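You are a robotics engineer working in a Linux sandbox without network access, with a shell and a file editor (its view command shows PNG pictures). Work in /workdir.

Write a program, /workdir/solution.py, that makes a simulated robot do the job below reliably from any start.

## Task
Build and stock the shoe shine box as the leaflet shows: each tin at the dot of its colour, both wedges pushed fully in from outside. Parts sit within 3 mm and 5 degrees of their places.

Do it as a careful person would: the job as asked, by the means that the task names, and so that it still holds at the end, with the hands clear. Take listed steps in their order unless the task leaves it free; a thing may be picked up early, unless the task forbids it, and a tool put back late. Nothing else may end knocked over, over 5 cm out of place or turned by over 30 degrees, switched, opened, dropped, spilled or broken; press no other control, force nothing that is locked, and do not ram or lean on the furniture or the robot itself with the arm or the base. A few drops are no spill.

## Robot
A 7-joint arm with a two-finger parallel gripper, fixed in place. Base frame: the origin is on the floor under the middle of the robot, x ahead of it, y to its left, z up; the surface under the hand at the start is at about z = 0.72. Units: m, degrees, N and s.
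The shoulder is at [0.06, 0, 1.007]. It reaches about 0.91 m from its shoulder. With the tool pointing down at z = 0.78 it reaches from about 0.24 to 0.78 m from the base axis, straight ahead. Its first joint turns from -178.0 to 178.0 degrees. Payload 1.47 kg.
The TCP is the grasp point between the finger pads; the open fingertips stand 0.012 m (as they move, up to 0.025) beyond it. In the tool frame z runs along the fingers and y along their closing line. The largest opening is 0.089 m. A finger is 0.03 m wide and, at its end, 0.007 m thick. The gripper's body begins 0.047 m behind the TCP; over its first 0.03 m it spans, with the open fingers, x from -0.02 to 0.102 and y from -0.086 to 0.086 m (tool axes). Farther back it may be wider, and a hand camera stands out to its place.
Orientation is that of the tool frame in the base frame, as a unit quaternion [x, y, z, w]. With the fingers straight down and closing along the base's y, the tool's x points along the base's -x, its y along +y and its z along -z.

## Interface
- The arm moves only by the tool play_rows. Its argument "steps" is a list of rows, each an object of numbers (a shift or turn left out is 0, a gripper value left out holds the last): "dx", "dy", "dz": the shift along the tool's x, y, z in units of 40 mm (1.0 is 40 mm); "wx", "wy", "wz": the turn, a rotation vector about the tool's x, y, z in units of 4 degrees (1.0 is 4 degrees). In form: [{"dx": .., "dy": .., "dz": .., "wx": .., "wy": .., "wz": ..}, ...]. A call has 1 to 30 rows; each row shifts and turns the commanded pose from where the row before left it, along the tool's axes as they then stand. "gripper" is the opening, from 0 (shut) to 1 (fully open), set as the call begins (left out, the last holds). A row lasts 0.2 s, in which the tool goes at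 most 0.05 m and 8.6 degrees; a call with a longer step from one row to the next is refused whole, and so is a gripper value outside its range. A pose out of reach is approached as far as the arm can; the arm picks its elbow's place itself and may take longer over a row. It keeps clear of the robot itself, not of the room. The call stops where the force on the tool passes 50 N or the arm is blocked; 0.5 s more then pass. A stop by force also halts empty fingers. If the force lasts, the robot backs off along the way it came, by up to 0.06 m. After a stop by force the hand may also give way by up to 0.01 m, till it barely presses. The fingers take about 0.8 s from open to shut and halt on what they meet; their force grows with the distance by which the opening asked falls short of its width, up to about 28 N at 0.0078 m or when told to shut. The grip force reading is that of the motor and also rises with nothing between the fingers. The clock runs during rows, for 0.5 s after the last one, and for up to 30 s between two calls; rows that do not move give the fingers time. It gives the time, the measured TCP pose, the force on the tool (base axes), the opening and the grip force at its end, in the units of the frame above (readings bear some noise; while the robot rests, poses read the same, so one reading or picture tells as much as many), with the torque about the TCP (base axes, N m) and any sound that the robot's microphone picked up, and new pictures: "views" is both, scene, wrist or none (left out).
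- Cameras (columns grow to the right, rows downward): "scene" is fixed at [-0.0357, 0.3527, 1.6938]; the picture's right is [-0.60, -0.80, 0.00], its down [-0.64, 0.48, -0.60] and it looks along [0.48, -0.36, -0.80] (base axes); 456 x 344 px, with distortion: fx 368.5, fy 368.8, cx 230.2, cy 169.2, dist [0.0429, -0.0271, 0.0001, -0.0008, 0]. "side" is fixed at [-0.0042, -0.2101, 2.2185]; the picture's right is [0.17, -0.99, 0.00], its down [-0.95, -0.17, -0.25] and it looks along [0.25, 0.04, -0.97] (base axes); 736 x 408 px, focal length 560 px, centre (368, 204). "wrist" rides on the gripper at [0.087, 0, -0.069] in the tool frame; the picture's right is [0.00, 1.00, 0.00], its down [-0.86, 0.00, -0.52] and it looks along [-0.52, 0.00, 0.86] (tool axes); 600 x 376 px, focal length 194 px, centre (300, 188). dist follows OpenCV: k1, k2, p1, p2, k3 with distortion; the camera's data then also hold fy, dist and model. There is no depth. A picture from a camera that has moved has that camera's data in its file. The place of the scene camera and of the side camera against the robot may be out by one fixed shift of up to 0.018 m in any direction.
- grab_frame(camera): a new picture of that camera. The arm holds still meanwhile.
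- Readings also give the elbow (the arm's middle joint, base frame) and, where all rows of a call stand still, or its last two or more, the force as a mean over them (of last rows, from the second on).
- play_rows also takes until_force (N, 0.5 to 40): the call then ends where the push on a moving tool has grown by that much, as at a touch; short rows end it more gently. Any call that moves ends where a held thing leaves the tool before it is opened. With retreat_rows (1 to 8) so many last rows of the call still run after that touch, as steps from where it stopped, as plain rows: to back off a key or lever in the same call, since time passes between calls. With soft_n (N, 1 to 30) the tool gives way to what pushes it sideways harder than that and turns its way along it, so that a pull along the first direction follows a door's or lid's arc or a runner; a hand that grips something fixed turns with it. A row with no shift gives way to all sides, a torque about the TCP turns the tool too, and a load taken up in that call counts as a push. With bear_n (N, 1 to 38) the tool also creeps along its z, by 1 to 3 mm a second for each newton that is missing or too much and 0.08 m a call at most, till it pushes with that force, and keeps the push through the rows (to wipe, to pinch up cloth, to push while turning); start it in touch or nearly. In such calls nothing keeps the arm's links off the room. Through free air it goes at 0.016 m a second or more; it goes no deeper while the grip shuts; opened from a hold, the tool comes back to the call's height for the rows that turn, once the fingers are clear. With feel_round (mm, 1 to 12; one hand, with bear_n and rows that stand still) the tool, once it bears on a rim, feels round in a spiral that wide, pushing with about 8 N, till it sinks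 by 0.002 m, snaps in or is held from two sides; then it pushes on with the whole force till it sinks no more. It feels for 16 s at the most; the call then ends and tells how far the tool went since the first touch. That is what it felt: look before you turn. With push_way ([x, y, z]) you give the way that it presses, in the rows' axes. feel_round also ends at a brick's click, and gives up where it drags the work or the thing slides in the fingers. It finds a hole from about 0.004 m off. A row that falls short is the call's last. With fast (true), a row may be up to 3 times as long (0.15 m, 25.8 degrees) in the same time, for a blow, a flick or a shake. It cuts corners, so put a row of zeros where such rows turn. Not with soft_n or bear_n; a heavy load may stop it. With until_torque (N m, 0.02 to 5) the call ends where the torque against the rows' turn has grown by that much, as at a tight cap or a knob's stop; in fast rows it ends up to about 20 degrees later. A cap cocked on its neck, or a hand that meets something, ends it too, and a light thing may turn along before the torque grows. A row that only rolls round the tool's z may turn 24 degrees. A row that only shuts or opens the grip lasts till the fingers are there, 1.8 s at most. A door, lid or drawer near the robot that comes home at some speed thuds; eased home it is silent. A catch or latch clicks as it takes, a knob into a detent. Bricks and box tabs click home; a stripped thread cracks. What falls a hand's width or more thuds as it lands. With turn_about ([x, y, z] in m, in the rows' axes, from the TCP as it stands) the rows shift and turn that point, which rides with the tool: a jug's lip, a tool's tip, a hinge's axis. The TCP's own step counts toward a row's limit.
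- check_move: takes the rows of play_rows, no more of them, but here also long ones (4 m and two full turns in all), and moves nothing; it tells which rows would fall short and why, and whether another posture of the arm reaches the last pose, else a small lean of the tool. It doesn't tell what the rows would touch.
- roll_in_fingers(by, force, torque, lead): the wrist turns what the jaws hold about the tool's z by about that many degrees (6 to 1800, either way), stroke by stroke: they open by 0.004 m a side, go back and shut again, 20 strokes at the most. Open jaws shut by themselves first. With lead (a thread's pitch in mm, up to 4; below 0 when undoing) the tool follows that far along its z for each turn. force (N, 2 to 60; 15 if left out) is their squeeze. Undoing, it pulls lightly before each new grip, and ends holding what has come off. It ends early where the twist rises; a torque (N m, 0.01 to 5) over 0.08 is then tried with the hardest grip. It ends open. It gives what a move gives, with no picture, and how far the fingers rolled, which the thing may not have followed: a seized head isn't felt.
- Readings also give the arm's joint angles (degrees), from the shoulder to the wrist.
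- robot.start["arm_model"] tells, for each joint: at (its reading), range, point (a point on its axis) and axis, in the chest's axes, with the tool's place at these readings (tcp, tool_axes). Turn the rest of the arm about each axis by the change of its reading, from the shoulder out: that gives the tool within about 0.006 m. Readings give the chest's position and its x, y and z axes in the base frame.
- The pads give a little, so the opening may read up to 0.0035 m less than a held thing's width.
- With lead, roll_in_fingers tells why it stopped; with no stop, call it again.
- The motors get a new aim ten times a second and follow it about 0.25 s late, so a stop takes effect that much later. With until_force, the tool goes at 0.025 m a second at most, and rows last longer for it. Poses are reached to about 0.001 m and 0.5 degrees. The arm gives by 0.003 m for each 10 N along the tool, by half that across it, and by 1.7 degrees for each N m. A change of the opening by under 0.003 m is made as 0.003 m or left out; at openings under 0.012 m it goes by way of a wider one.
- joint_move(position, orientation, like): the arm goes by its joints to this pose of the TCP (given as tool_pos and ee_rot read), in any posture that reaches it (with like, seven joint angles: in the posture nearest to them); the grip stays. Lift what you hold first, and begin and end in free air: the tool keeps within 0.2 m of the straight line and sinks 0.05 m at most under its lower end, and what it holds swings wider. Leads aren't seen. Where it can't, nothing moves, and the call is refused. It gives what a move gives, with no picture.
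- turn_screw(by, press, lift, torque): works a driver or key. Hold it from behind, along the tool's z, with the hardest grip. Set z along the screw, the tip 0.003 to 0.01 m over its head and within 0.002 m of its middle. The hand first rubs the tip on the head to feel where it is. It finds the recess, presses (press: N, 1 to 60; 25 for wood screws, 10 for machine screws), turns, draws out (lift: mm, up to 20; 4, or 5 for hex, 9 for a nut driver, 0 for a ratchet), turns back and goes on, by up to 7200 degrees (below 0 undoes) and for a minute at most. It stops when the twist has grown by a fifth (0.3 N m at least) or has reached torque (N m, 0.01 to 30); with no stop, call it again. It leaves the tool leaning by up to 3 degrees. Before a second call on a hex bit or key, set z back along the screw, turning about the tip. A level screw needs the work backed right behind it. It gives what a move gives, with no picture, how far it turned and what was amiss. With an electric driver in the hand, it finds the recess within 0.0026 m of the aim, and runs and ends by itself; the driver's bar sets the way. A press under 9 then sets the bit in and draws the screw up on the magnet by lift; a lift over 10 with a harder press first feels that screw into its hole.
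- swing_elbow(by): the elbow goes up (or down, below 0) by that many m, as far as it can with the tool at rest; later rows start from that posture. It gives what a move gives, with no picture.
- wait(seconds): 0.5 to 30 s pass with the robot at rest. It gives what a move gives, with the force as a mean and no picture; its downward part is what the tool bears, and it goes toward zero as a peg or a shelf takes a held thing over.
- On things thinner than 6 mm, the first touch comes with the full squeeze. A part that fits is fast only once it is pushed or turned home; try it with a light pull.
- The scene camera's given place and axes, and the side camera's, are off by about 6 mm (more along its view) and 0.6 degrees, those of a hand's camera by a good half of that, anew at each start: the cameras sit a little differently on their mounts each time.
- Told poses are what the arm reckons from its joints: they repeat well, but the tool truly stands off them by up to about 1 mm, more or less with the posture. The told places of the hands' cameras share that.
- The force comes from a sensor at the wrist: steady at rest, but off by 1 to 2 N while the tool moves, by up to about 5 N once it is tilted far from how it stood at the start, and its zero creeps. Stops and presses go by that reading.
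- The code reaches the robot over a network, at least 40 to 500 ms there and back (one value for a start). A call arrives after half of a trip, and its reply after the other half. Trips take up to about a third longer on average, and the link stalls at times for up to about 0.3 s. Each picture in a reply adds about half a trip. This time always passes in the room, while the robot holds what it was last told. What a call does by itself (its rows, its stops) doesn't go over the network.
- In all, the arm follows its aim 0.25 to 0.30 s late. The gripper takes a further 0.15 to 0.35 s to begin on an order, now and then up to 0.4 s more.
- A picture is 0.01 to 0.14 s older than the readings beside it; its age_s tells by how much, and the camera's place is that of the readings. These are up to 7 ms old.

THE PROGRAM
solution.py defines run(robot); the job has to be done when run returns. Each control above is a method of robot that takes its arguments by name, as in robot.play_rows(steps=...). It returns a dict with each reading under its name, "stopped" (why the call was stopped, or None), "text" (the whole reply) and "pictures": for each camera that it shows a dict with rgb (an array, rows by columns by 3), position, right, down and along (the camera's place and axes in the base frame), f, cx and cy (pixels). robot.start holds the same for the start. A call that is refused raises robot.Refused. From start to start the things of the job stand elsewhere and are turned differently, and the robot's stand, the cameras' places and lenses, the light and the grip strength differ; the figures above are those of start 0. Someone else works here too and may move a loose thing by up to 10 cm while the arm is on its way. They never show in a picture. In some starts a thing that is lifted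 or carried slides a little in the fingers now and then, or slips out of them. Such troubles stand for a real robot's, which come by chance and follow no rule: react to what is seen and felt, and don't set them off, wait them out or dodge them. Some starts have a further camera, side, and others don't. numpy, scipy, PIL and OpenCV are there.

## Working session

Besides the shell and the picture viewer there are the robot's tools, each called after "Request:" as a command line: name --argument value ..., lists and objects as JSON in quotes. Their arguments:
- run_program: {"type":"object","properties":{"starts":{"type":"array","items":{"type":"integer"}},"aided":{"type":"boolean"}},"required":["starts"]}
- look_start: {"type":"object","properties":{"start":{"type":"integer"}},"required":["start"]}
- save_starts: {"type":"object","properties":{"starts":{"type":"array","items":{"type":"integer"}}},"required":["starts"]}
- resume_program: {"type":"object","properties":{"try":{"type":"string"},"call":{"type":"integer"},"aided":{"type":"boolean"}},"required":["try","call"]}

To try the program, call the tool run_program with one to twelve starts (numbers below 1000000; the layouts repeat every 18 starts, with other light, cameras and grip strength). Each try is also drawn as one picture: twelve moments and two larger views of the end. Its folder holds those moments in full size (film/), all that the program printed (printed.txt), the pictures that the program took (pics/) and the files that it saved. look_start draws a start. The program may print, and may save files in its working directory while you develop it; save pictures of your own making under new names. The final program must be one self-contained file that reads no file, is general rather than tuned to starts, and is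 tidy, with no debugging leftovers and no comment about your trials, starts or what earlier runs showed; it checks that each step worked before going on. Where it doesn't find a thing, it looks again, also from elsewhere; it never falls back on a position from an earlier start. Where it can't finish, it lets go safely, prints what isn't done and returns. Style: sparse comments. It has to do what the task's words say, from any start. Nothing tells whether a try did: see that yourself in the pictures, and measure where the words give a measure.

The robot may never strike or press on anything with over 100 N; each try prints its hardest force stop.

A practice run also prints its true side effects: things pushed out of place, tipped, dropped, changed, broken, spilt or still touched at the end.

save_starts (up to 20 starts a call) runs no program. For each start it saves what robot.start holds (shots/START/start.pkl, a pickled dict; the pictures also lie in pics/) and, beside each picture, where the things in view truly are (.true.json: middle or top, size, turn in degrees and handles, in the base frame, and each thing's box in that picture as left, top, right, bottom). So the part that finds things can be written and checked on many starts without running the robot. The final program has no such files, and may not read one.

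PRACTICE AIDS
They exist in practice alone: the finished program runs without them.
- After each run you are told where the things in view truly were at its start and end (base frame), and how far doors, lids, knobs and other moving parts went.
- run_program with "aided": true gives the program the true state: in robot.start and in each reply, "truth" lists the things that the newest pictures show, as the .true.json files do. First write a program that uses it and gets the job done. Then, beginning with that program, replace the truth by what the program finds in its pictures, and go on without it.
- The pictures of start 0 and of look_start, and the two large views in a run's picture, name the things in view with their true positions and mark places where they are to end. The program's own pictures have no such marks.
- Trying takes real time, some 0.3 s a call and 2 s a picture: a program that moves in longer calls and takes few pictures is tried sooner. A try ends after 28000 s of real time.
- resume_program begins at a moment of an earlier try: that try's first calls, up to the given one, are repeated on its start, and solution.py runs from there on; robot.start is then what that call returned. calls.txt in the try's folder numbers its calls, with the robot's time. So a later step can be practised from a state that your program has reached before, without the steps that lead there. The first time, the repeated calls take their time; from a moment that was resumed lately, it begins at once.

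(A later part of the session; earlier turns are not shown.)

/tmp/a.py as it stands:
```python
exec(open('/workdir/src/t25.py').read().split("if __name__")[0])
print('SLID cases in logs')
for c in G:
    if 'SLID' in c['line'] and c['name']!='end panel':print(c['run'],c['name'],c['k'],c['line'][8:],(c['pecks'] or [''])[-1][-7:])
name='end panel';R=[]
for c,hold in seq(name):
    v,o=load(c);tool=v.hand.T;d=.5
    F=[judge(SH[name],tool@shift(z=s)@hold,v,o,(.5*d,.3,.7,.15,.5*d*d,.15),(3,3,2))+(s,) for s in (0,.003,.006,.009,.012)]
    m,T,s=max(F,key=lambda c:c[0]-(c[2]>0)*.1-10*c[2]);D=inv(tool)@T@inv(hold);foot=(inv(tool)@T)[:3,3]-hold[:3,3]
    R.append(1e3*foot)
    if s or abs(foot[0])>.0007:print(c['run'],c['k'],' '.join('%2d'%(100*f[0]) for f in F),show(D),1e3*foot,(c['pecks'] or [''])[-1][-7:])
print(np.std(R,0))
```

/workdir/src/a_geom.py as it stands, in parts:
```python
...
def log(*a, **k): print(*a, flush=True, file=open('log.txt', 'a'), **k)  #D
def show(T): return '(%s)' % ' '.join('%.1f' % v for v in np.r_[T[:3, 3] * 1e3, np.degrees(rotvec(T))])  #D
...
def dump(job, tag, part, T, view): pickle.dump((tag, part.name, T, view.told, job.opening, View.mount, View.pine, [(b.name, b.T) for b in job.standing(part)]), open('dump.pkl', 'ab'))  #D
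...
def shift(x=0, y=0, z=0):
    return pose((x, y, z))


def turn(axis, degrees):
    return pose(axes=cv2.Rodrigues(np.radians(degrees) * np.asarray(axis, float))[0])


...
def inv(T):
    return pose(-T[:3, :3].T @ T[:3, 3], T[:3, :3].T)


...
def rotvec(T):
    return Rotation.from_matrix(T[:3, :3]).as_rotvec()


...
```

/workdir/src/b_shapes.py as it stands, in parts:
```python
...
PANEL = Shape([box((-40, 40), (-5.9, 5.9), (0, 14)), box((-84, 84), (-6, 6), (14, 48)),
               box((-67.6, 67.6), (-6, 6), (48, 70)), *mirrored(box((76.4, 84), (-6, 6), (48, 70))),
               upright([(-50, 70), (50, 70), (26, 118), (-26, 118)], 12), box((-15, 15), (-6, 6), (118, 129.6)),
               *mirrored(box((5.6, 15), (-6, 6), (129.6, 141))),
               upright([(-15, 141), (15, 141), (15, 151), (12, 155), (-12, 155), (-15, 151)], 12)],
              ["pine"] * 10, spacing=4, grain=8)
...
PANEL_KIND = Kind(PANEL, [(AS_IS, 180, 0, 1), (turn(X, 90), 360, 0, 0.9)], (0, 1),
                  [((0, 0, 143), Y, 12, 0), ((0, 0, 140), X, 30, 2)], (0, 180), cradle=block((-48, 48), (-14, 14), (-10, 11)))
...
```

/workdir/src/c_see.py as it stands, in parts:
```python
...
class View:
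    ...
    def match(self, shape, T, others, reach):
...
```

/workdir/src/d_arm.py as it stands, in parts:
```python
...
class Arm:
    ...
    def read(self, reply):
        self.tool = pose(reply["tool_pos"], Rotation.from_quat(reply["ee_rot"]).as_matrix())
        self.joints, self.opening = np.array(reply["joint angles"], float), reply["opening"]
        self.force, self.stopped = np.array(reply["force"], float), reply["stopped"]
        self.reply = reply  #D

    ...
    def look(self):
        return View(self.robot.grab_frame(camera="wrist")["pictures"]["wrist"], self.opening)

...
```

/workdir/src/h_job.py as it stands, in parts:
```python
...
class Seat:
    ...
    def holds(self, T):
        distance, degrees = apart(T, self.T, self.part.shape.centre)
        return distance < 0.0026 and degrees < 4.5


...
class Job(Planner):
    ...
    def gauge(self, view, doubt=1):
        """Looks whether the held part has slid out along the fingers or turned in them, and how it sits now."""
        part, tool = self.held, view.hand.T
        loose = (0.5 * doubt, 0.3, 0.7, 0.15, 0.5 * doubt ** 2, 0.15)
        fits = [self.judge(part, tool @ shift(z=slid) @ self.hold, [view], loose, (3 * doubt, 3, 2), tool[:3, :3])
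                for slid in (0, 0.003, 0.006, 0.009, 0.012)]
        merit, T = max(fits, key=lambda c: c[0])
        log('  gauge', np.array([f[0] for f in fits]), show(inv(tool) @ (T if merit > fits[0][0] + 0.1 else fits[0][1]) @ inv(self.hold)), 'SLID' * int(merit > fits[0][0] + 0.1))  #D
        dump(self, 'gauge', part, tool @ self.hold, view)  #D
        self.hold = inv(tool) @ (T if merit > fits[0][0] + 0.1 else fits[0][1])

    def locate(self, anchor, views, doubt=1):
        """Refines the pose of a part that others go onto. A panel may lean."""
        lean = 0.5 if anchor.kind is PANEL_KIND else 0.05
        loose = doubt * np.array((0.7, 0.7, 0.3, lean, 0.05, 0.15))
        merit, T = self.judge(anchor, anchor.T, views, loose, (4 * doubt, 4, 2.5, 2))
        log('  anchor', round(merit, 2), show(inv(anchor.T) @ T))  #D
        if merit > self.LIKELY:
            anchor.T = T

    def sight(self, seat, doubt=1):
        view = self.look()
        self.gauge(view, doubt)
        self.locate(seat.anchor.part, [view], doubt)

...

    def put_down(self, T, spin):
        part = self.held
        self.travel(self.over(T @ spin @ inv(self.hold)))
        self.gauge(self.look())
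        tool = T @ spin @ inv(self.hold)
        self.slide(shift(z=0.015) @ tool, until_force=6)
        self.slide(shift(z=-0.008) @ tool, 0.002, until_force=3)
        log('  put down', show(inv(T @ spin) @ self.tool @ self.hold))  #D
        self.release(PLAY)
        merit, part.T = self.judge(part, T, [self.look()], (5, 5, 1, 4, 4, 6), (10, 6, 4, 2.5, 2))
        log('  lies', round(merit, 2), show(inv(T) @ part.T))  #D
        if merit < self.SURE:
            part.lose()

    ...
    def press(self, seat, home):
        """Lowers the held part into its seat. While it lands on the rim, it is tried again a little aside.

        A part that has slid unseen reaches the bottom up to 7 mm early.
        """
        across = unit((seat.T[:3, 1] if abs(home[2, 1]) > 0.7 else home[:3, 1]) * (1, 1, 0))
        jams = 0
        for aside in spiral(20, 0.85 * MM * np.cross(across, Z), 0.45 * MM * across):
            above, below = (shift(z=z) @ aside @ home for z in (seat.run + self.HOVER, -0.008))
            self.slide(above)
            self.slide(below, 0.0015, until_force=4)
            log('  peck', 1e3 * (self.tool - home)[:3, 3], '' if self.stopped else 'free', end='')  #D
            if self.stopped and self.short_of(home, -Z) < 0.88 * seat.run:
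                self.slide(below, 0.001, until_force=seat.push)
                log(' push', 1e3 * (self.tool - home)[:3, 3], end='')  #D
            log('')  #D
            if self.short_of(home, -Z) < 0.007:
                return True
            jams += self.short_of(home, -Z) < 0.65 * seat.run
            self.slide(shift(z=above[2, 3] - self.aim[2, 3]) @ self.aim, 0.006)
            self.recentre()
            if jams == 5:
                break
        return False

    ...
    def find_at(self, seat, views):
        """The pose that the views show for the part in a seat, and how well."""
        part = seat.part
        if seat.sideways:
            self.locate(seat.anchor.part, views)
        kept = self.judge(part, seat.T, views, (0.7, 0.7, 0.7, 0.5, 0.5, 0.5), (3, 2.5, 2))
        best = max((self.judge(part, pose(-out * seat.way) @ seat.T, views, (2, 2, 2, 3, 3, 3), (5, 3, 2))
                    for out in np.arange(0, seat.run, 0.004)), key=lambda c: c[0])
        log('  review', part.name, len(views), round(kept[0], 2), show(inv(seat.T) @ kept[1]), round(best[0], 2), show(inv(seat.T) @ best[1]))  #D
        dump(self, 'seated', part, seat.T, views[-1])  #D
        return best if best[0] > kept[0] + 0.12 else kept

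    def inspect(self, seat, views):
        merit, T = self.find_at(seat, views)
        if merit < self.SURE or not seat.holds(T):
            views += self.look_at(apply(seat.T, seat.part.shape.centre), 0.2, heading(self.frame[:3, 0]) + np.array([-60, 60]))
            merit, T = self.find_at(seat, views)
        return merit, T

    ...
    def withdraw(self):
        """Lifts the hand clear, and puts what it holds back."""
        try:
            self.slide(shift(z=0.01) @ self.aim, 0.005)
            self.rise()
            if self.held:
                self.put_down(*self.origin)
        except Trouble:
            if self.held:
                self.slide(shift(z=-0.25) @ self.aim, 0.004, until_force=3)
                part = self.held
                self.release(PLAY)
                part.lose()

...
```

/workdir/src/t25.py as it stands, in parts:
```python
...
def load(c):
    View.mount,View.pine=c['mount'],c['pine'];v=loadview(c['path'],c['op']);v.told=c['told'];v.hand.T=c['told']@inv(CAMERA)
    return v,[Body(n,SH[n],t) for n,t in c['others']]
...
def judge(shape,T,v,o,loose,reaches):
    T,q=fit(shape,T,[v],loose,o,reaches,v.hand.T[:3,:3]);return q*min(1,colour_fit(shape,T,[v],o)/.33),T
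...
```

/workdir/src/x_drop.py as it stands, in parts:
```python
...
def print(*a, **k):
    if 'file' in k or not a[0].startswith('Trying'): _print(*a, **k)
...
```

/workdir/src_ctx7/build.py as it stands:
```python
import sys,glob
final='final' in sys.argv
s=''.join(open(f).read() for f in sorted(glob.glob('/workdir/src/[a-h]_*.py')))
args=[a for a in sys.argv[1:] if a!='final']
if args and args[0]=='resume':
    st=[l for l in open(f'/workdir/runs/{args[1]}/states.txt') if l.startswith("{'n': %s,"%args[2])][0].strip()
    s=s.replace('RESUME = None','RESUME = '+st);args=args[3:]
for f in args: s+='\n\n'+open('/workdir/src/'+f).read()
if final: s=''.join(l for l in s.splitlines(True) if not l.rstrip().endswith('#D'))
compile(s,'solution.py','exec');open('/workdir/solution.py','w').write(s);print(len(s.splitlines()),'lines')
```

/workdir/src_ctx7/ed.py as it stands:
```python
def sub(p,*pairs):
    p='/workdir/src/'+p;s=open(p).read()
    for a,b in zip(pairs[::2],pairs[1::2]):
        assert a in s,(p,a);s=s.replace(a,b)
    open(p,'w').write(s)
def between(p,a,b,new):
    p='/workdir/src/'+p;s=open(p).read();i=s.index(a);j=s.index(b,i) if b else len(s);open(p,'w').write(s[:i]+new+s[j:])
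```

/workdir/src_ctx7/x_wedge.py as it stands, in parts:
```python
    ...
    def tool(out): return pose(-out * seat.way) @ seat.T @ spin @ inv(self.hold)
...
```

```bash
cd /workdir; export OMP_NUM_THREADS=1 OPENBLAS_NUM_THREADS=1; sed -i "1s/.*/exec(open('\/workdir\/src\/t25.py').read().rsplit('if __name__',1)[0])/" /tmp/a.py; python /tmp/a.py
```

```text
SLID cases in logs
016_start60 brown tin 0 [0.43 0.49 0.53 0.31 0.3 ] (0.1 0.1 6.0 -0.0 0.0 0.0) SLID  -4.01]
016_start62 blue tin 0 [0.23 0.55 0.54 0.37 0.24] (0.2 0.2 3.3 0.0 -0.0 0.0) SLID 8 1.78]
016_start62 slat 1 [0.74 0.87 0.65 0.55 0.41] (-0.0 -0.2 2.7 -0.0 0.1 0.0) SLID  -3.4 ]
016_start66 wedge 1 [0.67 0.79 0.49 0.38 0.62] (-0.5 0.1 1.9 -0.0 -0.1 -0.0) SLID 
017_start72 black tin 1 [0.25 0.47 0.34 0.25 0.18] (-0.0 0.1 3.0 0.0 -0.0 0.0) SLID   0.13]
017_start72 blue tin 0 [0.43 0.55 0.5  0.3  0.22] (0.1 0.3 3.2 0.0 -0.0 0.0) SLID 3 0.83]
017_start73 brown tin 1 [0.17 0.21 0.28 0.21 0.24] (-0.0 0.0 5.9 0.0 -0.0 0.0) SLID   6.68]
017_start73 top bar 0 [0.45 0.87 0.85 0.51 0.36] (0.1 -0.5 3.8 0.0 0.4 0.0) SLID   0.9 ]
017_start79 black tin 0 [0.31 0.32 0.46 0.29 0.27] (0.2 0.0 6.1 0.0 -0.0 -0.0) SLID 
017_start79 black brush 0 [0.48 0.71 0.21 0.35 0.34] (-0.4 0.1 2.9 0.0 0.2 0.0) SLID  -0.75]
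017_start79 dauber 0 [0.   0.35 0.04 0.02 0.04] (-0.3 -0.1 2.6 -0.0 0.1 -0.0) SLID   8.32]
017_start79 wedge 0 [0.14 0.1  0.07 0.21 0.3 ] (0.2 -0.0 12.4 0.0 -0.1 0.0) SLID 
017_start79 wedge 1 [0.2  0.13 0.2  0.31 0.6 ] (0.2 0.1 12.2 -0.0 0.0 -0.0) SLID 
017_start82 black tin 0 [0.4  0.46 0.51 0.19 0.04] (-0.9 -0.0 4.9 0.0 0.1 -0.0) SLID 
017_start82 black tin 1 [0.29 0.41 0.51 0.21 0.24] (-0.1 -0.1 5.8 -0.0 0.0 -0.0) SLID 6 0.1 ]
017_start82 beige brush 3 [0.27 0.39 0.26 0.15 0.12] (-0.2 0.1 2.9 0.0 0.1 0.0) SLID 
017_start82 wedge 0 [0.48 0.69 0.42 0.26 0.21] (-0.1 0.2 3.1 0.0 -0.0 0.0) SLID 
017_start82 footrest 0 [0.42 0.76 0.71 0.22 0.19] (2.3 0.0 0.6 -0.0 -2.3 0.0) SLID 9 0.16]
017_start83 blue tin 0 [0.29 0.59 0.65 0.25 0.25] (-0.2 0.1 5.6 0.0 0.0 0.0) SLID  -0.66]
017_start89 footrest 0 [0.11 0.29 0.36 0.37 0.37] (-0.9 0.0 10.1 0.0 0.8 0.0) SLID 
018_start96 blue tin 0 [0.26 0.25 0.4  0.58 0.4 ] (-0.1 -0.3 8.9 -0.0 -0.0 -0.0) SLID 2 1.81]
019_start100 beige brush 0 [0.24 0.37 0.27 0.32 0.2 ] (-0.1 -0.1 3.0 0.0 -0.0 -0.0) SLID 
019_start102 bottle 0 [0.76 0.89 0.1  0.1  0.12] (-0.8 0.1 2.2 0.0 0.3 0.0) SLID 
019_start102 slat 0 [0.59 0.74 0.73 0.68 0.66] (-0.3 -0.0 3.1 -0.0 -0.0 0.1) SLID  -2.12]
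019_start105 blue tin 0 [0.3  0.6  0.3  0.31 0.38] (0.0 -0.1 3.2 0.0 0.0 -0.0) SLID   1.16]
019_start105 bottle 0 [0.65 0.75 0.11 0.06 0.06] (-0.9 -0.0 2.0 0.0 0.5 0.0) SLID  -0.84]
019_start105 slat 0 [0.6  0.81 0.79 0.7  0.63] (-0.5 -0.1 2.9 -0.0 0.1 0.1) SLID  -2.84]
019_start105 slat 0 [0.59 0.65 0.68 0.73 0.79] (0.0 0.0 11.8 0.0 -0.0 0.1) SLID 3] free
019_start106 bottle 2 [0.   0.01 0.04 0.05 0.69] (7.5 0.2 12.7 0.0 -0.5 0.0) SLID  -6.21]
019_start98 brown tin 0 [0.27 0.64 0.48 0.25 0.31] (0.0 -0.1 3.0 0.0 -0.0 -0.0) SLID   1.  ]
019_start98 top bar 0 [0.48 0.93 0.84 0.49 0.2 ] (-0.1 -0.1 4.0 0.0 -0.2 -0.0) SLID 
020_start109 black brush 0 [0.4  0.31 0.55 0.4  0.16] (0.1 0.0 6.3 -0.0 0.1 -0.0) SLID 
017_start73 0 24 29 44 40 26 (0.2 0.0 7.4 -0.0 0.0 0.0) [ 0.254 -0.021  7.496]  -3.02]
017_start73 1 21 30 45 44 26 (0.2 -0.0 7.4 -0.0 0.0 0.0) [ 0.25  -0.061  7.42 ]  -3.02]
019_start98 0 37 44 54 46 49 (0.3 0.0 6.2 0.0 0.0 -0.0) [ 0.431 -0.093  6.205]  -4.86]
[0.125 0.174 0.951]
```

```bash
cd /workdir; cat > /tmp/a.py <<'E'
import glob,re,collections,numpy as np
C=collections.defaultdict(lambda:[0,0,0,0]);M=collections.defaultdict(list)
for d in sorted(glob.glob('runs/01[89]*')+glob.glob('runs/020*')):
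    try:L=open(d+'/log.txt').read().splitlines()
    except: continue
    for l in L:
        m=re.match(r'  review (.*) (\d+) ([\d.]+) \((.*)\) ([\d.]+) \((.*)\)',l)
        if m and m[2]=='1':
            n=m[1].split()[-1];k,b=float(m[3]),float(m[5]);v=np.array(m[6].split(),float)
            off=np.linalg.norm(v[:3])>2.6 or np.linalg.norm(v[3:])>4.5
            C[n][0]+=1;C[n][1]+=k<.5;C[n][2]+=off and b>k+.12;C[n][3]+=(off and k-.05<b<=k+.12 and k>=.5);M[n].append(k)
for n,c in C.items():print(n,c,np.percentile(M[n],(5,25,50)).round(2))
E
python /tmp/a.py
```

```text
tin [130, 12, np.int64(0), np.int64(2)] [0.33 0.62 0.74]
brush [80, 5, np.int64(2), np.int64(16)] [0.46 0.69 0.79]
bottle [77, 0, np.int64(0), np.int64(2)] [0.82 0.87 0.89]
dauber [40, 14, np.int64(2), np.int64(7)] [0.22 0.44 0.55]
panel [87, 7, np.int64(3), np.int64(4)] [0.39 0.69 0.76]
slat [81, 0, np.int64(1), np.int64(20)] [0.71 0.77 0.83]
bar [21, 0, np.int64(0), np.int64(0)] [0.81 0.88 0.9 ]
wedge [122, 10, np.int64(6), np.int64(3)] [0.   0.7  0.75]
footrest [21, 0, np.int64(0), np.int64(1)] [0.72 0.76 0.78]
```

```bash
cd /workdir; cp -r src src_ctx8; cat > /tmp/e.py <<'E'
exec(open('/workdir/src/ed.py').read())
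F='h_job.py'
between(F,"        fits = [self.judge(part, tool @ shift(z=slid)","    def locate(",'''        slides = np.linspace(0, 0.012, 5)
        fits = [self.judge(part, tool @ shift(z=slid) @ self.hold, [view], loose, (3 * doubt, 3, 2), tool[:3, :3]) for slid in slides]
        best = np.argmax([merit for merit, _ in fits] - (slides > 0) * (0.1 + 10 * slides))
        log('  gauge', np.array([f[0] for f in fits]), show(inv(tool) @ fits[best][1] @ inv(self.hold)), 'SLID' * int(best > 0))  #D
        dump(self, 'gauge', part, tool @ self.hold, view)  #D
        self.hold = inv(tool) @ fits[best][1]

''')
sub(F,"        self.gauge(view, doubt)\n","        self.gauge(view, 0.5 if self.held.kind is PANEL_KIND else doubt)  # a panel's edges are lost against the plate's\n",
"def put_down(self, T, spin):","def put_down(self, T, spin, doubt=1):",
"        self.gauge(self.look())\n","        self.gauge(self.look(), doubt)\n",
"self.put_down(*self.origin)","self.put_down(*self.origin, doubt=3)",
"(seat.run + self.HOVER, -0.008))","(seat.run + self.HOVER, -0.013))",
'"""The pose that the views show for the part in a seat, and how well."""','"""How well the views show the part of a seat, its pose, and whether they leave a doubt that it sits."""',
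"        return best if best[0] > kept[0] + 0.12 else kept\n","""        merit, T = best if best[0] > kept[0] + 0.12 else kept
        return merit, T, merit < self.SURE or not seat.holds(T) or (best[0] > merit and not seat.holds(best[1]))
""",
"""        merit, T = self.find_at(seat, views)
        if merit < self.SURE or not seat.holds(T):
""","""        merit, T, doubtful = self.find_at(seat, views)
        if doubtful:
""",
"            merit, T = self.find_at(seat, views)\n","            merit, T, _ = self.find_at(seat, views)\n")
E
cat src/ed.py; python /tmp/e.py; export OMP_NUM_THREADS=1 OPENBLAS_NUM_THREADS=1; cat > /tmp/a.py <<'E'
exec(open('/workdir/src/t25.py').read().rsplit('if __name__',1)[0])
for c in G:
    if c['name']=='end panel' and c['k']>=2:
        v,o=load(c);tool=v.hand.T;hold=inv(tool)@c['T'];out=[]
        for r in (0,-4,4,-8,8):
            m,T=judge(PANEL,tool@turn(Y,r)@hold,v,o,(1.5,.3,.7,.15,4.5,.15),(9,3,2));out.append('%.2f %.1f'%(m,np.degrees(rotvec(inv(tool)@T@inv(hold)))[1]))
        print(c['run'],c['k'],c['path'][-13:-10],bool(c['pecks']),' | '.join(out))
E
python /tmp/a.py
```

```text
def sub(p,*pairs):
    p='/workdir/src/'+p;s=open(p).read()
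    for a,b in zip(pairs[::2],pairs[1::2]):
        assert a in s,(p,a);s=s.replace(a,b)
    open(p,'w').write(s)
def between(p,a,b,new):
    p='/workdir/src/'+p;s=open(p).read();i=s.index(a);j=s.index(b,i) if b else len(s);open(p,'w').write(s[:i]+new+s[j:])
017_start73 2 838 True 0.65 7.9 | 0.23 -3.9 | 0.51 5.0 | 0.20 -2.3 | 0.46 4.3
017_start86 2 609 True 0.66 -0.4 | 0.83 -5.6 | 0.59 1.5 | 0.83 -5.9 | 0.32 9.7
017_start86 3 695 False 0.33 2.1 | 0.65 -4.5 | 0.29 3.0 | 0.78 -7.5 | 0.32 9.3
019_start98 2 420 True 0.65 -0.8 | 0.62 -4.1 | 0.56 1.4 | 0.72 -7.8 | 0.31 10.6
019_start98 3 497 False 0.34 -1.3 | 0.43 -2.9 | 0.27 4.4 | 0.50 -6.2 | 0.15 9.3
020_start110 2 644 True 0.45 2.8 | 0.61 -5.5 | 0.39 7.0 | 0.58 -8.7 | 0.34 11.4
020_start110 3 681 False 0.31 2.8 | 0.72 -6.4 | 0.41 7.1 | 0.59 -7.7 | 0.27 9.6
020_start110 2 764 True 0.63 0.8 | 0.61 -5.5 | 0.62 2.5 | 0.62 -7.4 | 0.30 11.9
020_start110 3 789 False 0.54 -2.4 | 0.58 -5.4 | 0.52 3.9 | 0.65 -7.2 | 0.49 5.3
020_start110 2 830 True 0.33 -0.4 | 0.41 -4.1 | 0.39 2.4 | 0.58 -7.4 | 0.23 9.6
020_start110 2 941 True 0.62 1.1 | 0.61 -5.4 | 0.59 2.8 | 0.63 -7.2 | 0.31 12.5
020_start110 3 965 False 0.38 0.1 | 0.64 -4.9 | 0.21 9.8 | 0.74 -6.5 | 0.28 15.8
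```

```bash
cd /workdir; cat > /tmp/e.py <<'E'
exec(open('/workdir/src/ed.py').read())
F='h_job.py'
between(F,"        slides = np.linspace(0, 0.012, 5)","        log('  gauge'",'''        starts = [(shift(z=slid), slid and 0.1 + 10 * slid) for slid in np.linspace(0, 0.012, 5)]
        starts += [(turn(Y, degrees), 0.1) for degrees in (-6, 6) if doubt > 1]
        fits = [self.judge(part, tool @ moved @ self.hold, [view], loose, (3 * doubt, 3, 2), tool[:3, :3]) for moved, _ in starts]
        best = np.argmax([merit - handicap for (merit, _), (_, handicap) in zip(fits, starts)])
''')
sub(F,"self.gauge(view, 0.5 if self.held.kind is PANEL_KIND else doubt)  # a panel's edges are lost against the plate's","self.gauge(view, doubt - 0.5 * (self.held.kind is PANEL_KIND))  # a panel's edges are easily taken for the plate's")
E
python /tmp/e.py; export OMP_NUM_THREADS=1 OPENBLAS_NUM_THREADS=1; python src/build.py; cat src/t20.py | head -30
```

```text
1861 lines
# offline: survey finding on the 18 layouts against the truth
exec(open('/workdir/src/mock.py').read())
C=pickle.load(open('v/cal.pkl','rb'));D={layout(d):d for d in surveys()};log=lambda *a,**k:None
class J(Job):
    def survey(s,parts):
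        s.settle(P);s.cradles=[Body('cradle',BAR_RESTS,s.frame)];s.parts=[s.plate]+parts;t=time.time()
        sc=Scan(V,s.frame,*s.REGION,s.ground)
        for p in parts:p.merit,p.T=s.choose(p,s.guesses(p,sc),V)
        tr=truth(n);o=[]
        for p in parts:
            same=[x for x in tr if all(w in x['name'] for w in p.name.split())]
            if not same:o.append('%s %.2f'%(p.name,p.merit)) if p.merit<.58 or p.name!='footrest' else 0;continue
            x=min(same,key=lambda x:np.linalg.norm(p.centre-x['centre']));d=np.linalg.norm(p.centre-np.array(x['centre'])-[0,0,P[2,3]-.751])*1e3,abs(angle(p.T[:3,2],Z)-x.get('tilt',0))
            if p.merit<.55 or d[0]>5 or (d[1]>8 and 'tin' not in p.name):o.append('%s %.2f d%.0f a%.0f'%(p.name,p.merit,*d))
        pickle.dump([p.T for p in parts],open(f'v/parts{n}.pkl','wb'))
        print(n,round(time.time()-t),'s',o,flush=True);return list(TINS)
for n in map(int,sys.argv[1:]):
    V=load_run(D[n])[3:];P,View.mount=C[n]
    View.pine=np.median(np.vstack([v.colours(apply(P,PLATE.skin[PLATE.normal[:,2]>.9])) for v in V[:4]]),0)
    J(Mock(n)).prepare()
import resource;print('rss MB',resource.getrusage(0).ru_maxrss//1024)
```

Request:
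run_program --starts '[108,110,98,122,123,124,125,129]'

```text
start 108: the program ran to its end; ended at 851 s after 522 calls; force stops 0; side effects: none; picture: runs/021_start108/film.png
truly, at the start (base frame, m): pine end panel middle [0.525, 0.19, 0.807], turned -90.0 degrees; dark side slat middle [0.44, 0.13, 0.748], turned 0.0 degrees; dark wedge middle [0.274, 0.248, 0.739], turned -21.0 degrees; black buffing brush middle [0.325, -0.435, 0.746], turned -94.0 degrees; white cream bottle middle [0.508, -0.424, 0.768], turned 59.0 degrees; pine end panel middle [0.525, -0.33, 0.807], turned -90.0 degrees; dark side slat middle [0.44, -0.27, 0.748], turned 0.0 degrees; dark wedge middle [0.315, -0.338, 0.739], turned -90.0 degrees; beige buffing brush middle [0.395, -0.435, 0.746], turned -86.0 degrees; white cream bottle middle [0.479, -0.517, 0.768], turned 143.0 degrees; black polish tin middle [0.475, 0.265, 0.757], turned 179.0 degrees; brown polish tin middle [0.565, 0.265, 0.757], turned 179.0 degrees; red polish tin middle [0.475, 0.325, 0.757], turned 179.0 degrees; blue polish tin middle [0.565, 0.325, 0.757], turned 179.0 degrees; round polish dauber middle [0.565, -0.43, 0.777], turned -90.0 degrees; pine top bar middle [0.582, -0.07, 0.748], turned -90.0 degrees
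truly, at the end (base frame, m): pine end panel middle [0.435, 0.068, 0.815], turned -90.0 degrees; dark side slat middle [0.363, -0.07, 0.792], turned 90.0 degrees; dark wedge middle [0.435, 0.067, 0.878], turned 90.0 degrees; black buffing brush middle [0.401, 0.002, 0.754], turned 90.0 degrees; white cream bottle middle [0.472, -0.125, 0.776], turned 87.0 degrees; pine end panel middle [0.435, -0.208, 0.815], turned -90.0 degrees; dark side slat middle [0.507, -0.07, 0.792], turned -90.0 degrees; dark wedge middle [0.436, -0.207, 0.878], turned -89.0 degrees; beige buffing brush middle [0.401, -0.106, 0.754], turned -90.0 degrees; white cream bottle middle [0.472, -0.172, 0.776], turned 139.0 degrees; black polish tin middle [0.469, 0.034, 0.765], turned -178.0 degrees; brown polish tin middle [0.469, -0.003, 0.765], turned -178.0 degrees; red polish tin middle [0.469, -0.04, 0.765], turned -178.0 degrees; blue polish tin middle [0.469, -0.077, 0.765], turned -178.0 degrees; round polish dauber middle [0.405, -0.179, 0.785], turned -76.0 degrees; pine top bar middle [0.435, -0.07, 0.867], turned -90.0 degrees
The box is built and stocked.

start 110: the program ran to its end; ended at 891 s after 567 calls; force stops 0; side effects: none; picture: runs/021_start110/film.png
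truly, at the start (base frame, m): pine end panel middle [0.202, 0.612, 0.807], turned -45.0 degrees; dark side slat middle [0.184, 0.509, 0.748], turned 45.0 degrees; dark wedge middle [0.086, 0.335, 0.73], turned 142.0 degrees; black buffing brush middle [0.502, 0.028, 0.746], turned -49.0 degrees; white cream bottle middle [0.679, 0.133, 0.768], turned 126.0 degrees; pine end panel middle [0.569, 0.244, 0.807], turned -45.0 degrees; dark side slat middle [0.467, 0.226, 0.748], turned 45.0 degrees; dark wedge middle [0.427, 0.123, 0.739], turned -119.0 degrees; beige buffing brush middle [0.617, 0.059, 0.746], turned -119.0 degrees; white cream bottle middle [0.8, 0.142, 0.735], turned -130.0 degrees; black polish tin middle [0.113, 0.629, 0.757], turned -126.0 degrees; brown polish tin middle [0.177, 0.693, 0.757], turned -126.0 degrees; red polish tin middle [0.071, 0.672, 0.757], turned -126.0 degrees; blue polish tin middle [0.134, 0.735, 0.757], turned -126.0 degrees; round polish dauber middle [0.668, 0.202, 0.777], turned -45.0 degrees; pine top bar middle [0.426, 0.468, 0.748], turned -45.0 degrees
truly, at the end (base frame, m): pine end panel middle [0.225, 0.462, 0.815], turned -45.0 degrees; dark side slat middle [0.373, 0.415, 0.792], turned 135.0 degrees; dark wedge middle [0.226, 0.461, 0.878], turned 135.0 degrees; black buffing brush middle [0.247, 0.391, 0.754], turned 135.0 degrees; white cream bottle middle [0.386, 0.352, 0.776], turned 129.0 degrees; pine end panel middle [0.419, 0.267, 0.815], turned -45.0 degrees; dark side slat middle [0.271, 0.313, 0.792], turned 135.0 degrees; dark wedge middle [0.419, 0.267, 0.878], turned -45.0 degrees; beige buffing brush middle [0.323, 0.315, 0.754], turned -45.0 degrees; white cream bottle middle [0.419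, 0.318, 0.776], turned 16.0 degrees; black polish tin middle [0.271, 0.462, 0.765], turned -134.0 degrees; brown polish tin middle [0.298, 0.436, 0.765], turned -135.0 degrees; red polish tin middle [0.324, 0.41, 0.765], turned -134.0 degrees; blue polish tin middle [0.35, 0.383, 0.765], turned -135.0 degrees; round polish dauber middle [0.377, 0.266, 0.785], turned -14.0 degrees; pine top bar middle [0.322, 0.364, 0.867], turned -45.0 degrees
The box is built and stocked.

start 98: the program ran to its end; ended at 924 s after 554 calls; force stops 0; side effects: none; picture: runs/021_start98/film.png
truly, at the start (base frame, m): pine end panel middle [0.307, 0.506, 0.807], turned -45.0 degrees; dark side slat middle [0.29, 0.403, 0.748], turned 45.0 degrees; dark wedge middle [0.136, 0.308, 0.739], turned 39.0 degrees; black buffing brush middle [0.608, -0.078, 0.746], turned -49.0 degrees; white cream bottle middle [0.574, 0.021, 0.768], turned -38.0 degrees; pine end panel middle [0.675, 0.138, 0.807], turned -45.0 degrees; dark side slat middle [0.573, 0.12, 0.748], turned 45.0 degrees; dark wedge middle [0.46, 0.067, 0.739], turned -30.0 degrees; beige buffing brush middle [0.709, -0.066, 0.746], turned -32.0 degrees; white cream bottle middle [0.805, 0.054, 0.768], turned -121.0 degrees; black polish tin middle [0.219, 0.523, 0.757], turned -128.0 degrees; brown polish tin middle [0.283, 0.587, 0.757], turned -128.0 degrees; red polish tin middle [0.177, 0.566, 0.757], turned -128.0 degrees; blue polish tin middle [0.24, 0.629, 0.757], turned -128.0 degrees; round polish dauber middle [0.774, 0.096, 0.777], turned -45.0 degrees; pine top bar middle [0.532, 0.362, 0.748], turned -45.0 degrees
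truly, at the end (base frame, m): pine end panel middle [0.33, 0.356, 0.815], turned -45.0 degrees; dark side slat middle [0.479, 0.309, 0.792], turned -45.0 degrees; dark wedge middle [0.331, 0.355, 0.878], turned 135.0 degrees; black buffing brush middle [0.353, 0.286, 0.754], turned -45.0 degrees; white cream bottle middle [0.493, 0.245, 0.776], turned -9.0 degrees; pine end panel middle [0.526, 0.161, 0.815], turned -45.0 degrees; dark side slat middle [0.377, 0.208, 0.792], turned -45.0 degrees; dark wedge middle [0.526, 0.162, 0.878], turned -45.0 degrees; beige buffing brush middle [0.43, 0.209, 0.754], turned -45.0 degrees; white cream bottle middle [0.526, 0.212, 0.776], turned -137.0 degrees; black polish tin middle [0.378, 0.355, 0.765], turned -134.0 degrees; brown polish tin middle [0.404, 0.33, 0.765], turned -134.0 degrees; red polish tin middle [0.43, 0.303, 0.765], turned -134.0 degrees; blue polish tin middle [0.457, 0.277, 0.765], turned -134.0 degrees; round polish dauber middle [0.484, 0.16, 0.785], turned 90.0 degrees; pine top bar middle [0.429, 0.258, 0.867], turned -45.0 degrees
Trying again: the bottle slipped out of the fingers.
The box is built and stocked.

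start 122: the program ran to its end; ended at 963 s after 637 calls; force stops 0; side effects: none; picture: runs/021_start122/film.png
truly, at the start (base frame, m): pine end panel middle [0.525, 0.29, 0.807], turned -90.0 degrees; dark side slat middle [0.44, 0.23, 0.748], turned 0.0 degrees; dark wedge middle [0.312, 0.268, 0.739], turned -169.0 degrees; black buffing brush middle [0.311, -0.427, 0.746], turned 63.0 degrees; white cream bottle middle [0.407, -0.222, 0.768], turned 104.0 degrees; pine end panel middle [0.525, -0.23, 0.807], turned -90.0 degrees; dark side slat middle [0.44, -0.17, 0.748], turned 0.0 degrees; dark wedge middle [0.31, -0.094, 0.739], turned 86.0 degrees; beige buffing brush middle [0.448, -0.32, 0.746], turned 134.0 degrees; white cream bottle middle [0.574, -0.391, 0.768], turned -8.0 degrees; black polish tin middle [0.475, 0.365, 0.757], turned -174.0 degrees; brown polish tin middle [0.565, 0.365, 0.757], turned -174.0 degrees; red polish tin middle [0.475, 0.425, 0.757], turned -174.0 degrees; blue polish tin middle [0.565, 0.425, 0.757], turned -174.0 degrees; round polish dauber middle [0.565, -0.33, 0.777], turned -90.0 degrees; pine top bar middle [0.582, 0.03, 0.748], turned -90.0 degrees
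truly, at the end (base frame, m): pine end panel middle [0.436, 0.168, 0.815], turned -90.0 degrees; dark side slat middle [0.507, 0.03, 0.792], turned 90.0 degrees; dark wedge middle [0.435, 0.168, 0.878], turned 90.0 degrees; black buffing brush middle [0.403, 0.103, 0.754], turned -90.0 degrees; white cream bottle middle [0.472, -0.025, 0.776], turned 134.0 degrees; pine end panel middle [0.435, -0.108, 0.815], turned -90.0 degrees; dark side slat middle [0.363, 0.03, 0.792], turned -90.0 degrees; dark wedge middle [0.436, -0.106, 0.878], turned -90.0 degrees; beige buffing brush middle [0.401, -0.006, 0.754], turned 90.0 degrees; white cream bottle middle [0.472, -0.072, 0.776], turned -37.0 degrees; black polish tin middle [0.469, 0.134, 0.765], turned -178.0 degrees; brown polish tin middle [0.469, 0.097, 0.765], turned -178.0 degrees; red polish tin middle [0.469, 0.061, 0.765], turned -178.0 degrees; blue polish tin middle [0.469, 0.023, 0.765], turned -178.0 degrees; round polish dauber middle [0.405, -0.079, 0.785], turned -74.0 degrees; pine top bar middle [0.436, 0.03, 0.867], turned -90.0 degrees
Trying again: the slat slipped out of the fingers.
Trying again: the wedge slipped out of the fingers.
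The box is built and stocked.

start 123: the program ran to its end; ended at 1996 s after 1244 calls; force stops 0; side effects: none; picture: runs/021_start123/film.png
truly, at the start (base frame, m): pine end panel middle [0.343, 0.541, 0.807], turned -45.0 degrees; dark side slat middle [0.325, 0.439, 0.748], turned 45.0 degrees; dark wedge middle [0.144, 0.424, 0.739], turned -60.0 degrees; black buffing brush middle [0.643, -0.042, 0.746], turned -49.0 degrees; white cream bottle middle [0.775, -0.089, 0.737], turned -117.0 degrees; pine end panel middle [0.711, 0.174, 0.807], turned -45.0 degrees; dark side slat middle [0.608, 0.156, 0.748], turned 45.0 degrees; dark wedge middle [0.602, 0.033, 0.739], turned 71.0 degrees; beige buffing brush middle [0.79, 0.017, 0.746], turned -149.0 degrees; white cream bottle middle [0.853, 0.113, 0.768], turned -25.0 degrees; black polish tin middle [0.254, 0.559, 0.757], turned -126.0 degrees; brown polish tin middle [0.318, 0.622, 0.757], turned -126.0 degrees; red polish tin middle [0.212, 0.601, 0.757], turned -126.0 degrees; blue polish tin middle [0.276, 0.665, 0.757], turned -126.0 degrees; round polish dauber middle [0.81, 0.131, 0.777], turned -45.0 degrees; pine top bar middle [0.584, 0.436, 0.744], turned 154.0 degrees
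truly, at the end (base frame, m): pine end panel middle [0.366, 0.392, 0.815], turned -45.0 degrees; dark side slat middle [0.412, 0.244, 0.792], turned -45.0 degrees; dark wedge middle [0.367, 0.391, 0.878], turned 135.0 degrees; black buffing brush middle [0.389, 0.321, 0.754], turned -45.0 degrees; white cream bottle middle [0.561, 0.248, 0.776], turned 74.0 degrees; pine end panel middle [0.561, 0.197, 0.815], turned -45.0 degrees; dark side slat middle [0.515, 0.345, 0.792], turned -45.0 degrees; dark wedge middle [0.561, 0.197, 0.878], turned -45.0 degrees; beige buffing brush middle [0.465, 0.245, 0.754], turned -45.0 degrees; white cream bottle middle [0.528, 0.28, 0.776], turned -102.0 degrees; black polish tin middle [0.413, 0.392, 0.765], turned -134.0 degrees; brown polish tin middle [0.439, 0.365, 0.765], turned -134.0 degrees; red polish tin middle [0.466, 0.339, 0.765], turned -134.0 degrees; blue polish tin middle [0.492, 0.313, 0.765], turned -135.0 degrees; round polish dauber middle [0.519, 0.196, 0.785], turned -92.0 degrees; pine top bar middle [0.463, 0.294, 0.867], turned -45.0 degrees
Trying again: the footrest does not go in.
Trying again: the footrest does not go in.
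Trying again: the footrest does not go in.
Trying again: the footrest does not go in.
The box is built and stocked.

start 124: the program ran to its end; ended at 1221 s after 694 calls; force stops 0; side effects: none; picture: runs/021_start124/film.png
truly, at the start (base frame, m): pine end panel middle [0.475, 0.34, 0.807], turned -90.0 degrees; dark side slat middle [0.39, 0.28, 0.748], turned 0.0 degrees; dark wedge middle [0.24, 0.219, 0.739], turned 161.0 degrees; black buffing brush middle [0.259, -0.41, 0.739], turned 170.0 degrees; white cream bottle middle [0.404, -0.41, 0.735], turned 150.0 degrees; pine end panel middle [0.475, -0.18, 0.807], turned -90.0 degrees; dark side slat middle [0.39, -0.12, 0.748], turned 0.0 degrees; dark wedge middle [0.477, -0.222, 0.739], turned 133.0 degrees; beige buffing brush middle [0.279, -0.273, 0.746], turned 105.0 degrees; white cream bottle middle [0.537, -0.42, 0.734], turned 179.0 degrees; black polish tin middle [0.425, 0.415, 0.757], turned -161.0 degrees; brown polish tin middle [0.515, 0.415, 0.757], turned -161.0 degrees; red polish tin middle [0.425, 0.475, 0.757], turned -161.0 degrees; blue polish tin middle [0.515, 0.475, 0.757], turned -161.0 degrees; round polish dauber middle [0.515, -0.28, 0.777], turned -90.0 degrees; pine top bar middle [0.521, 0.09, 0.748], turned 86.0 degrees
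truly, at the end (base frame, m): pine end panel middle [0.385, 0.218, 0.815], turned -90.0 degrees; dark side slat middle [0.314, 0.08, 0.792], turned -90.0 degrees; dark wedge middle [0.385, 0.217, 0.878], turned 90.0 degrees; black buffing brush middle [0.351, 0.151, 0.754], turned -90.0 degrees; white cream bottle middle [0.421, 0.025, 0.776], turned 86.0 degrees; pine end panel middle [0.386, -0.058, 0.815], turned -90.0 degrees; dark side slat middle [0.457, 0.08, 0.792], turned 90.0 degrees; dark wedge middle [0.386, -0.057, 0.878], turned -90.0 degrees; beige buffing brush middle [0.353, 0.043, 0.754], turned -90.0 degrees; white cream bottle middle [0.421, -0.023, 0.776], turned 1.0 degrees; black polish tin middle [0.419, 0.184, 0.765], turned -179.0 degrees; brown polish tin middle [0.419, 0.147, 0.765], turned -179.0 degrees; red polish tin middle [0.419, 0.11, 0.765], turned -179.0 degrees; blue polish tin middle [0.419, 0.073, 0.765], turned -179.0 degrees; round polish dauber middle [0.355, -0.029, 0.785], turned -58.0 degrees; pine top bar middle [0.385, 0.08, 0.867], turned 90.0 degrees
The box is built and stocked.

start 125: the program ran to its end; ended at 902 s after 546 calls; force stops 0; side effects: none; picture: runs/021_start125/film.png
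truly, at the start (base frame, m): pine end panel middle [0.237, 0.647, 0.807], turned -45.0 degrees; dark side slat middle [0.219, 0.545, 0.748], turned 45.0 degrees; dark wedge middle [0.044, 0.524, 0.739], turned 116.0 degrees; black buffing brush middle [0.774, 0.191, 0.746], turned 133.0 degrees; white cream bottle middle [0.634, 0.015, 0.759], turned 70.0 degrees; pine end panel middle [0.604, 0.28, 0.807], turned -45.0 degrees; dark side slat middle [0.502, 0.262, 0.748], turned 45.0 degrees; dark wedge middle [0.508, 0.175, 0.739], turned 156.0 degrees; beige buffing brush middle [0.648, 0.086, 0.746], turned 123.0 degrees; white cream bottle middle [0.515, 0.108, 0.768], turned 127.0 degrees; black polish tin middle [0.148, 0.665, 0.757], turned -125.0 degrees; brown polish tin middle [0.212, 0.728, 0.757], turned -125.0 degrees; red polish tin middle [0.106, 0.707, 0.757], turned -125.0 degrees; blue polish tin middle [0.169, 0.771, 0.757], turned -125.0 degrees; round polish dauber middle [0.703, 0.237, 0.777], turned -45.0 degrees; pine top bar middle [0.461, 0.504, 0.748], turned -45.0 degrees
truly, at the end (base frame, m): pine end panel middle [0.26, 0.498, 0.815], turned -45.0 degrees; dark side slat middle [0.408, 0.451, 0.792], turned 135.0 degrees; dark wedge middle [0.261, 0.498, 0.878], turned 135.0 degrees; black buffing brush middle [0.282, 0.428, 0.754], turned 135.0 degrees; white cream bottle middle [0.455, 0.353, 0.776], turned 57.0 degrees; pine end panel middle [0.455, 0.303, 0.815], turned -45.0 degrees; dark side slat middle [0.307, 0.349, 0.792], turned 135.0 degrees; dark wedge middle [0.455, 0.303, 0.878], turned -45.0 degrees; beige buffing brush middle [0.358, 0.352, 0.754], turned -45.0 degrees; white cream bottle middle [0.422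, 0.387, 0.776], turned 156.0 degrees; black polish tin middle [0.307, 0.497, 0.765], turned -134.0 degrees; brown polish tin middle [0.333, 0.47, 0.765], turned -134.0 degrees; red polish tin middle [0.36, 0.445, 0.765], turned -135.0 degrees; blue polish tin middle [0.385, 0.418, 0.765], turned -135.0 degrees; round polish dauber middle [0.413, 0.302, 0.785], turned -120.0 degrees; pine top bar middle [0.358, 0.4, 0.867], turned -45.0 degrees
The box is built and stocked.

start 129: the program ran to its end; ended at 843 s after 534 calls; force stops 0; side effects: none; picture: runs/021_start129/film.png
truly, at the start (base frame, m): pine end panel middle [0.307, 0.506, 0.807], turned -45.0 degrees; dark side slat middle [0.29, 0.403, 0.748], turned 45.0 degrees; dark wedge middle [0.125, 0.318, 0.739], turned 89.0 degrees; black buffing brush middle [0.64, -0.123, 0.746], turned -94.0 degrees; white cream bottle middle [0.529, 0.0, 0.768], turned 62.0 degrees; pine end panel middle [0.675, 0.138, 0.807], turned -45.0 degrees; dark side slat middle [0.573, 0.12, 0.748], turned 45.0 degrees; dark wedge middle [0.404, 0.101, 0.739], turned 47.0 degrees; beige buffing brush middle [0.721, -0.014, 0.746], turned 22.0 degrees; white cream bottle middle [0.574, 0.038, 0.768], turned 32.0 degrees; black polish tin middle [0.219, 0.523, 0.757], turned -121.0 degrees; brown polish tin middle [0.283, 0.587, 0.757], turned -121.0 degrees; red polish tin middle [0.177, 0.566, 0.757], turned -121.0 degrees; blue polish tin middle [0.24, 0.629, 0.757], turned -121.0 degrees; round polish dauber middle [0.774, 0.096, 0.777], turned -45.0 degrees; pine top bar middle [0.532, 0.362, 0.748], turned -45.0 degrees
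truly, at the end (base frame, m): pine end panel middle [0.33, 0.355, 0.815], turned -45.0 degrees; dark side slat middle [0.478, 0.309, 0.792], turned -45.0 degrees; dark wedge middle [0.331, 0.354, 0.878], turned 135.0 degrees; black buffing brush middle [0.352, 0.285, 0.754], turned -45.0 degrees; white cream bottle middle [0.525, 0.211, 0.776], turned 49.0 degrees; pine end panel middle [0.525, 0.161, 0.815], turned -45.0 degrees; dark side slat middle [0.377, 0.207, 0.792], turned -45.0 degrees; dark wedge middle [0.524, 0.161, 0.878], turned -45.0 degrees; beige buffing brush middle [0.429, 0.208, 0.754], turned -45.0 degrees; white cream bottle middle [0.493, 0.245, 0.776], turned 65.0 degrees; black polish tin middle [0.378, 0.356, 0.765], turned -134.0 degrees; brown polish tin middle [0.404, 0.33, 0.765], turned -134.0 degrees; red polish tin middle [0.43, 0.302, 0.765], turned -134.0 degrees; blue polish tin middle [0.456, 0.277, 0.765], turned -134.0 degrees; round polish dauber middle [0.483, 0.16, 0.785], turned 89.0 degrees; pine top bar middle [0.427, 0.258, 0.867], turned -45.0 degrees
The box is built and stocked.
```

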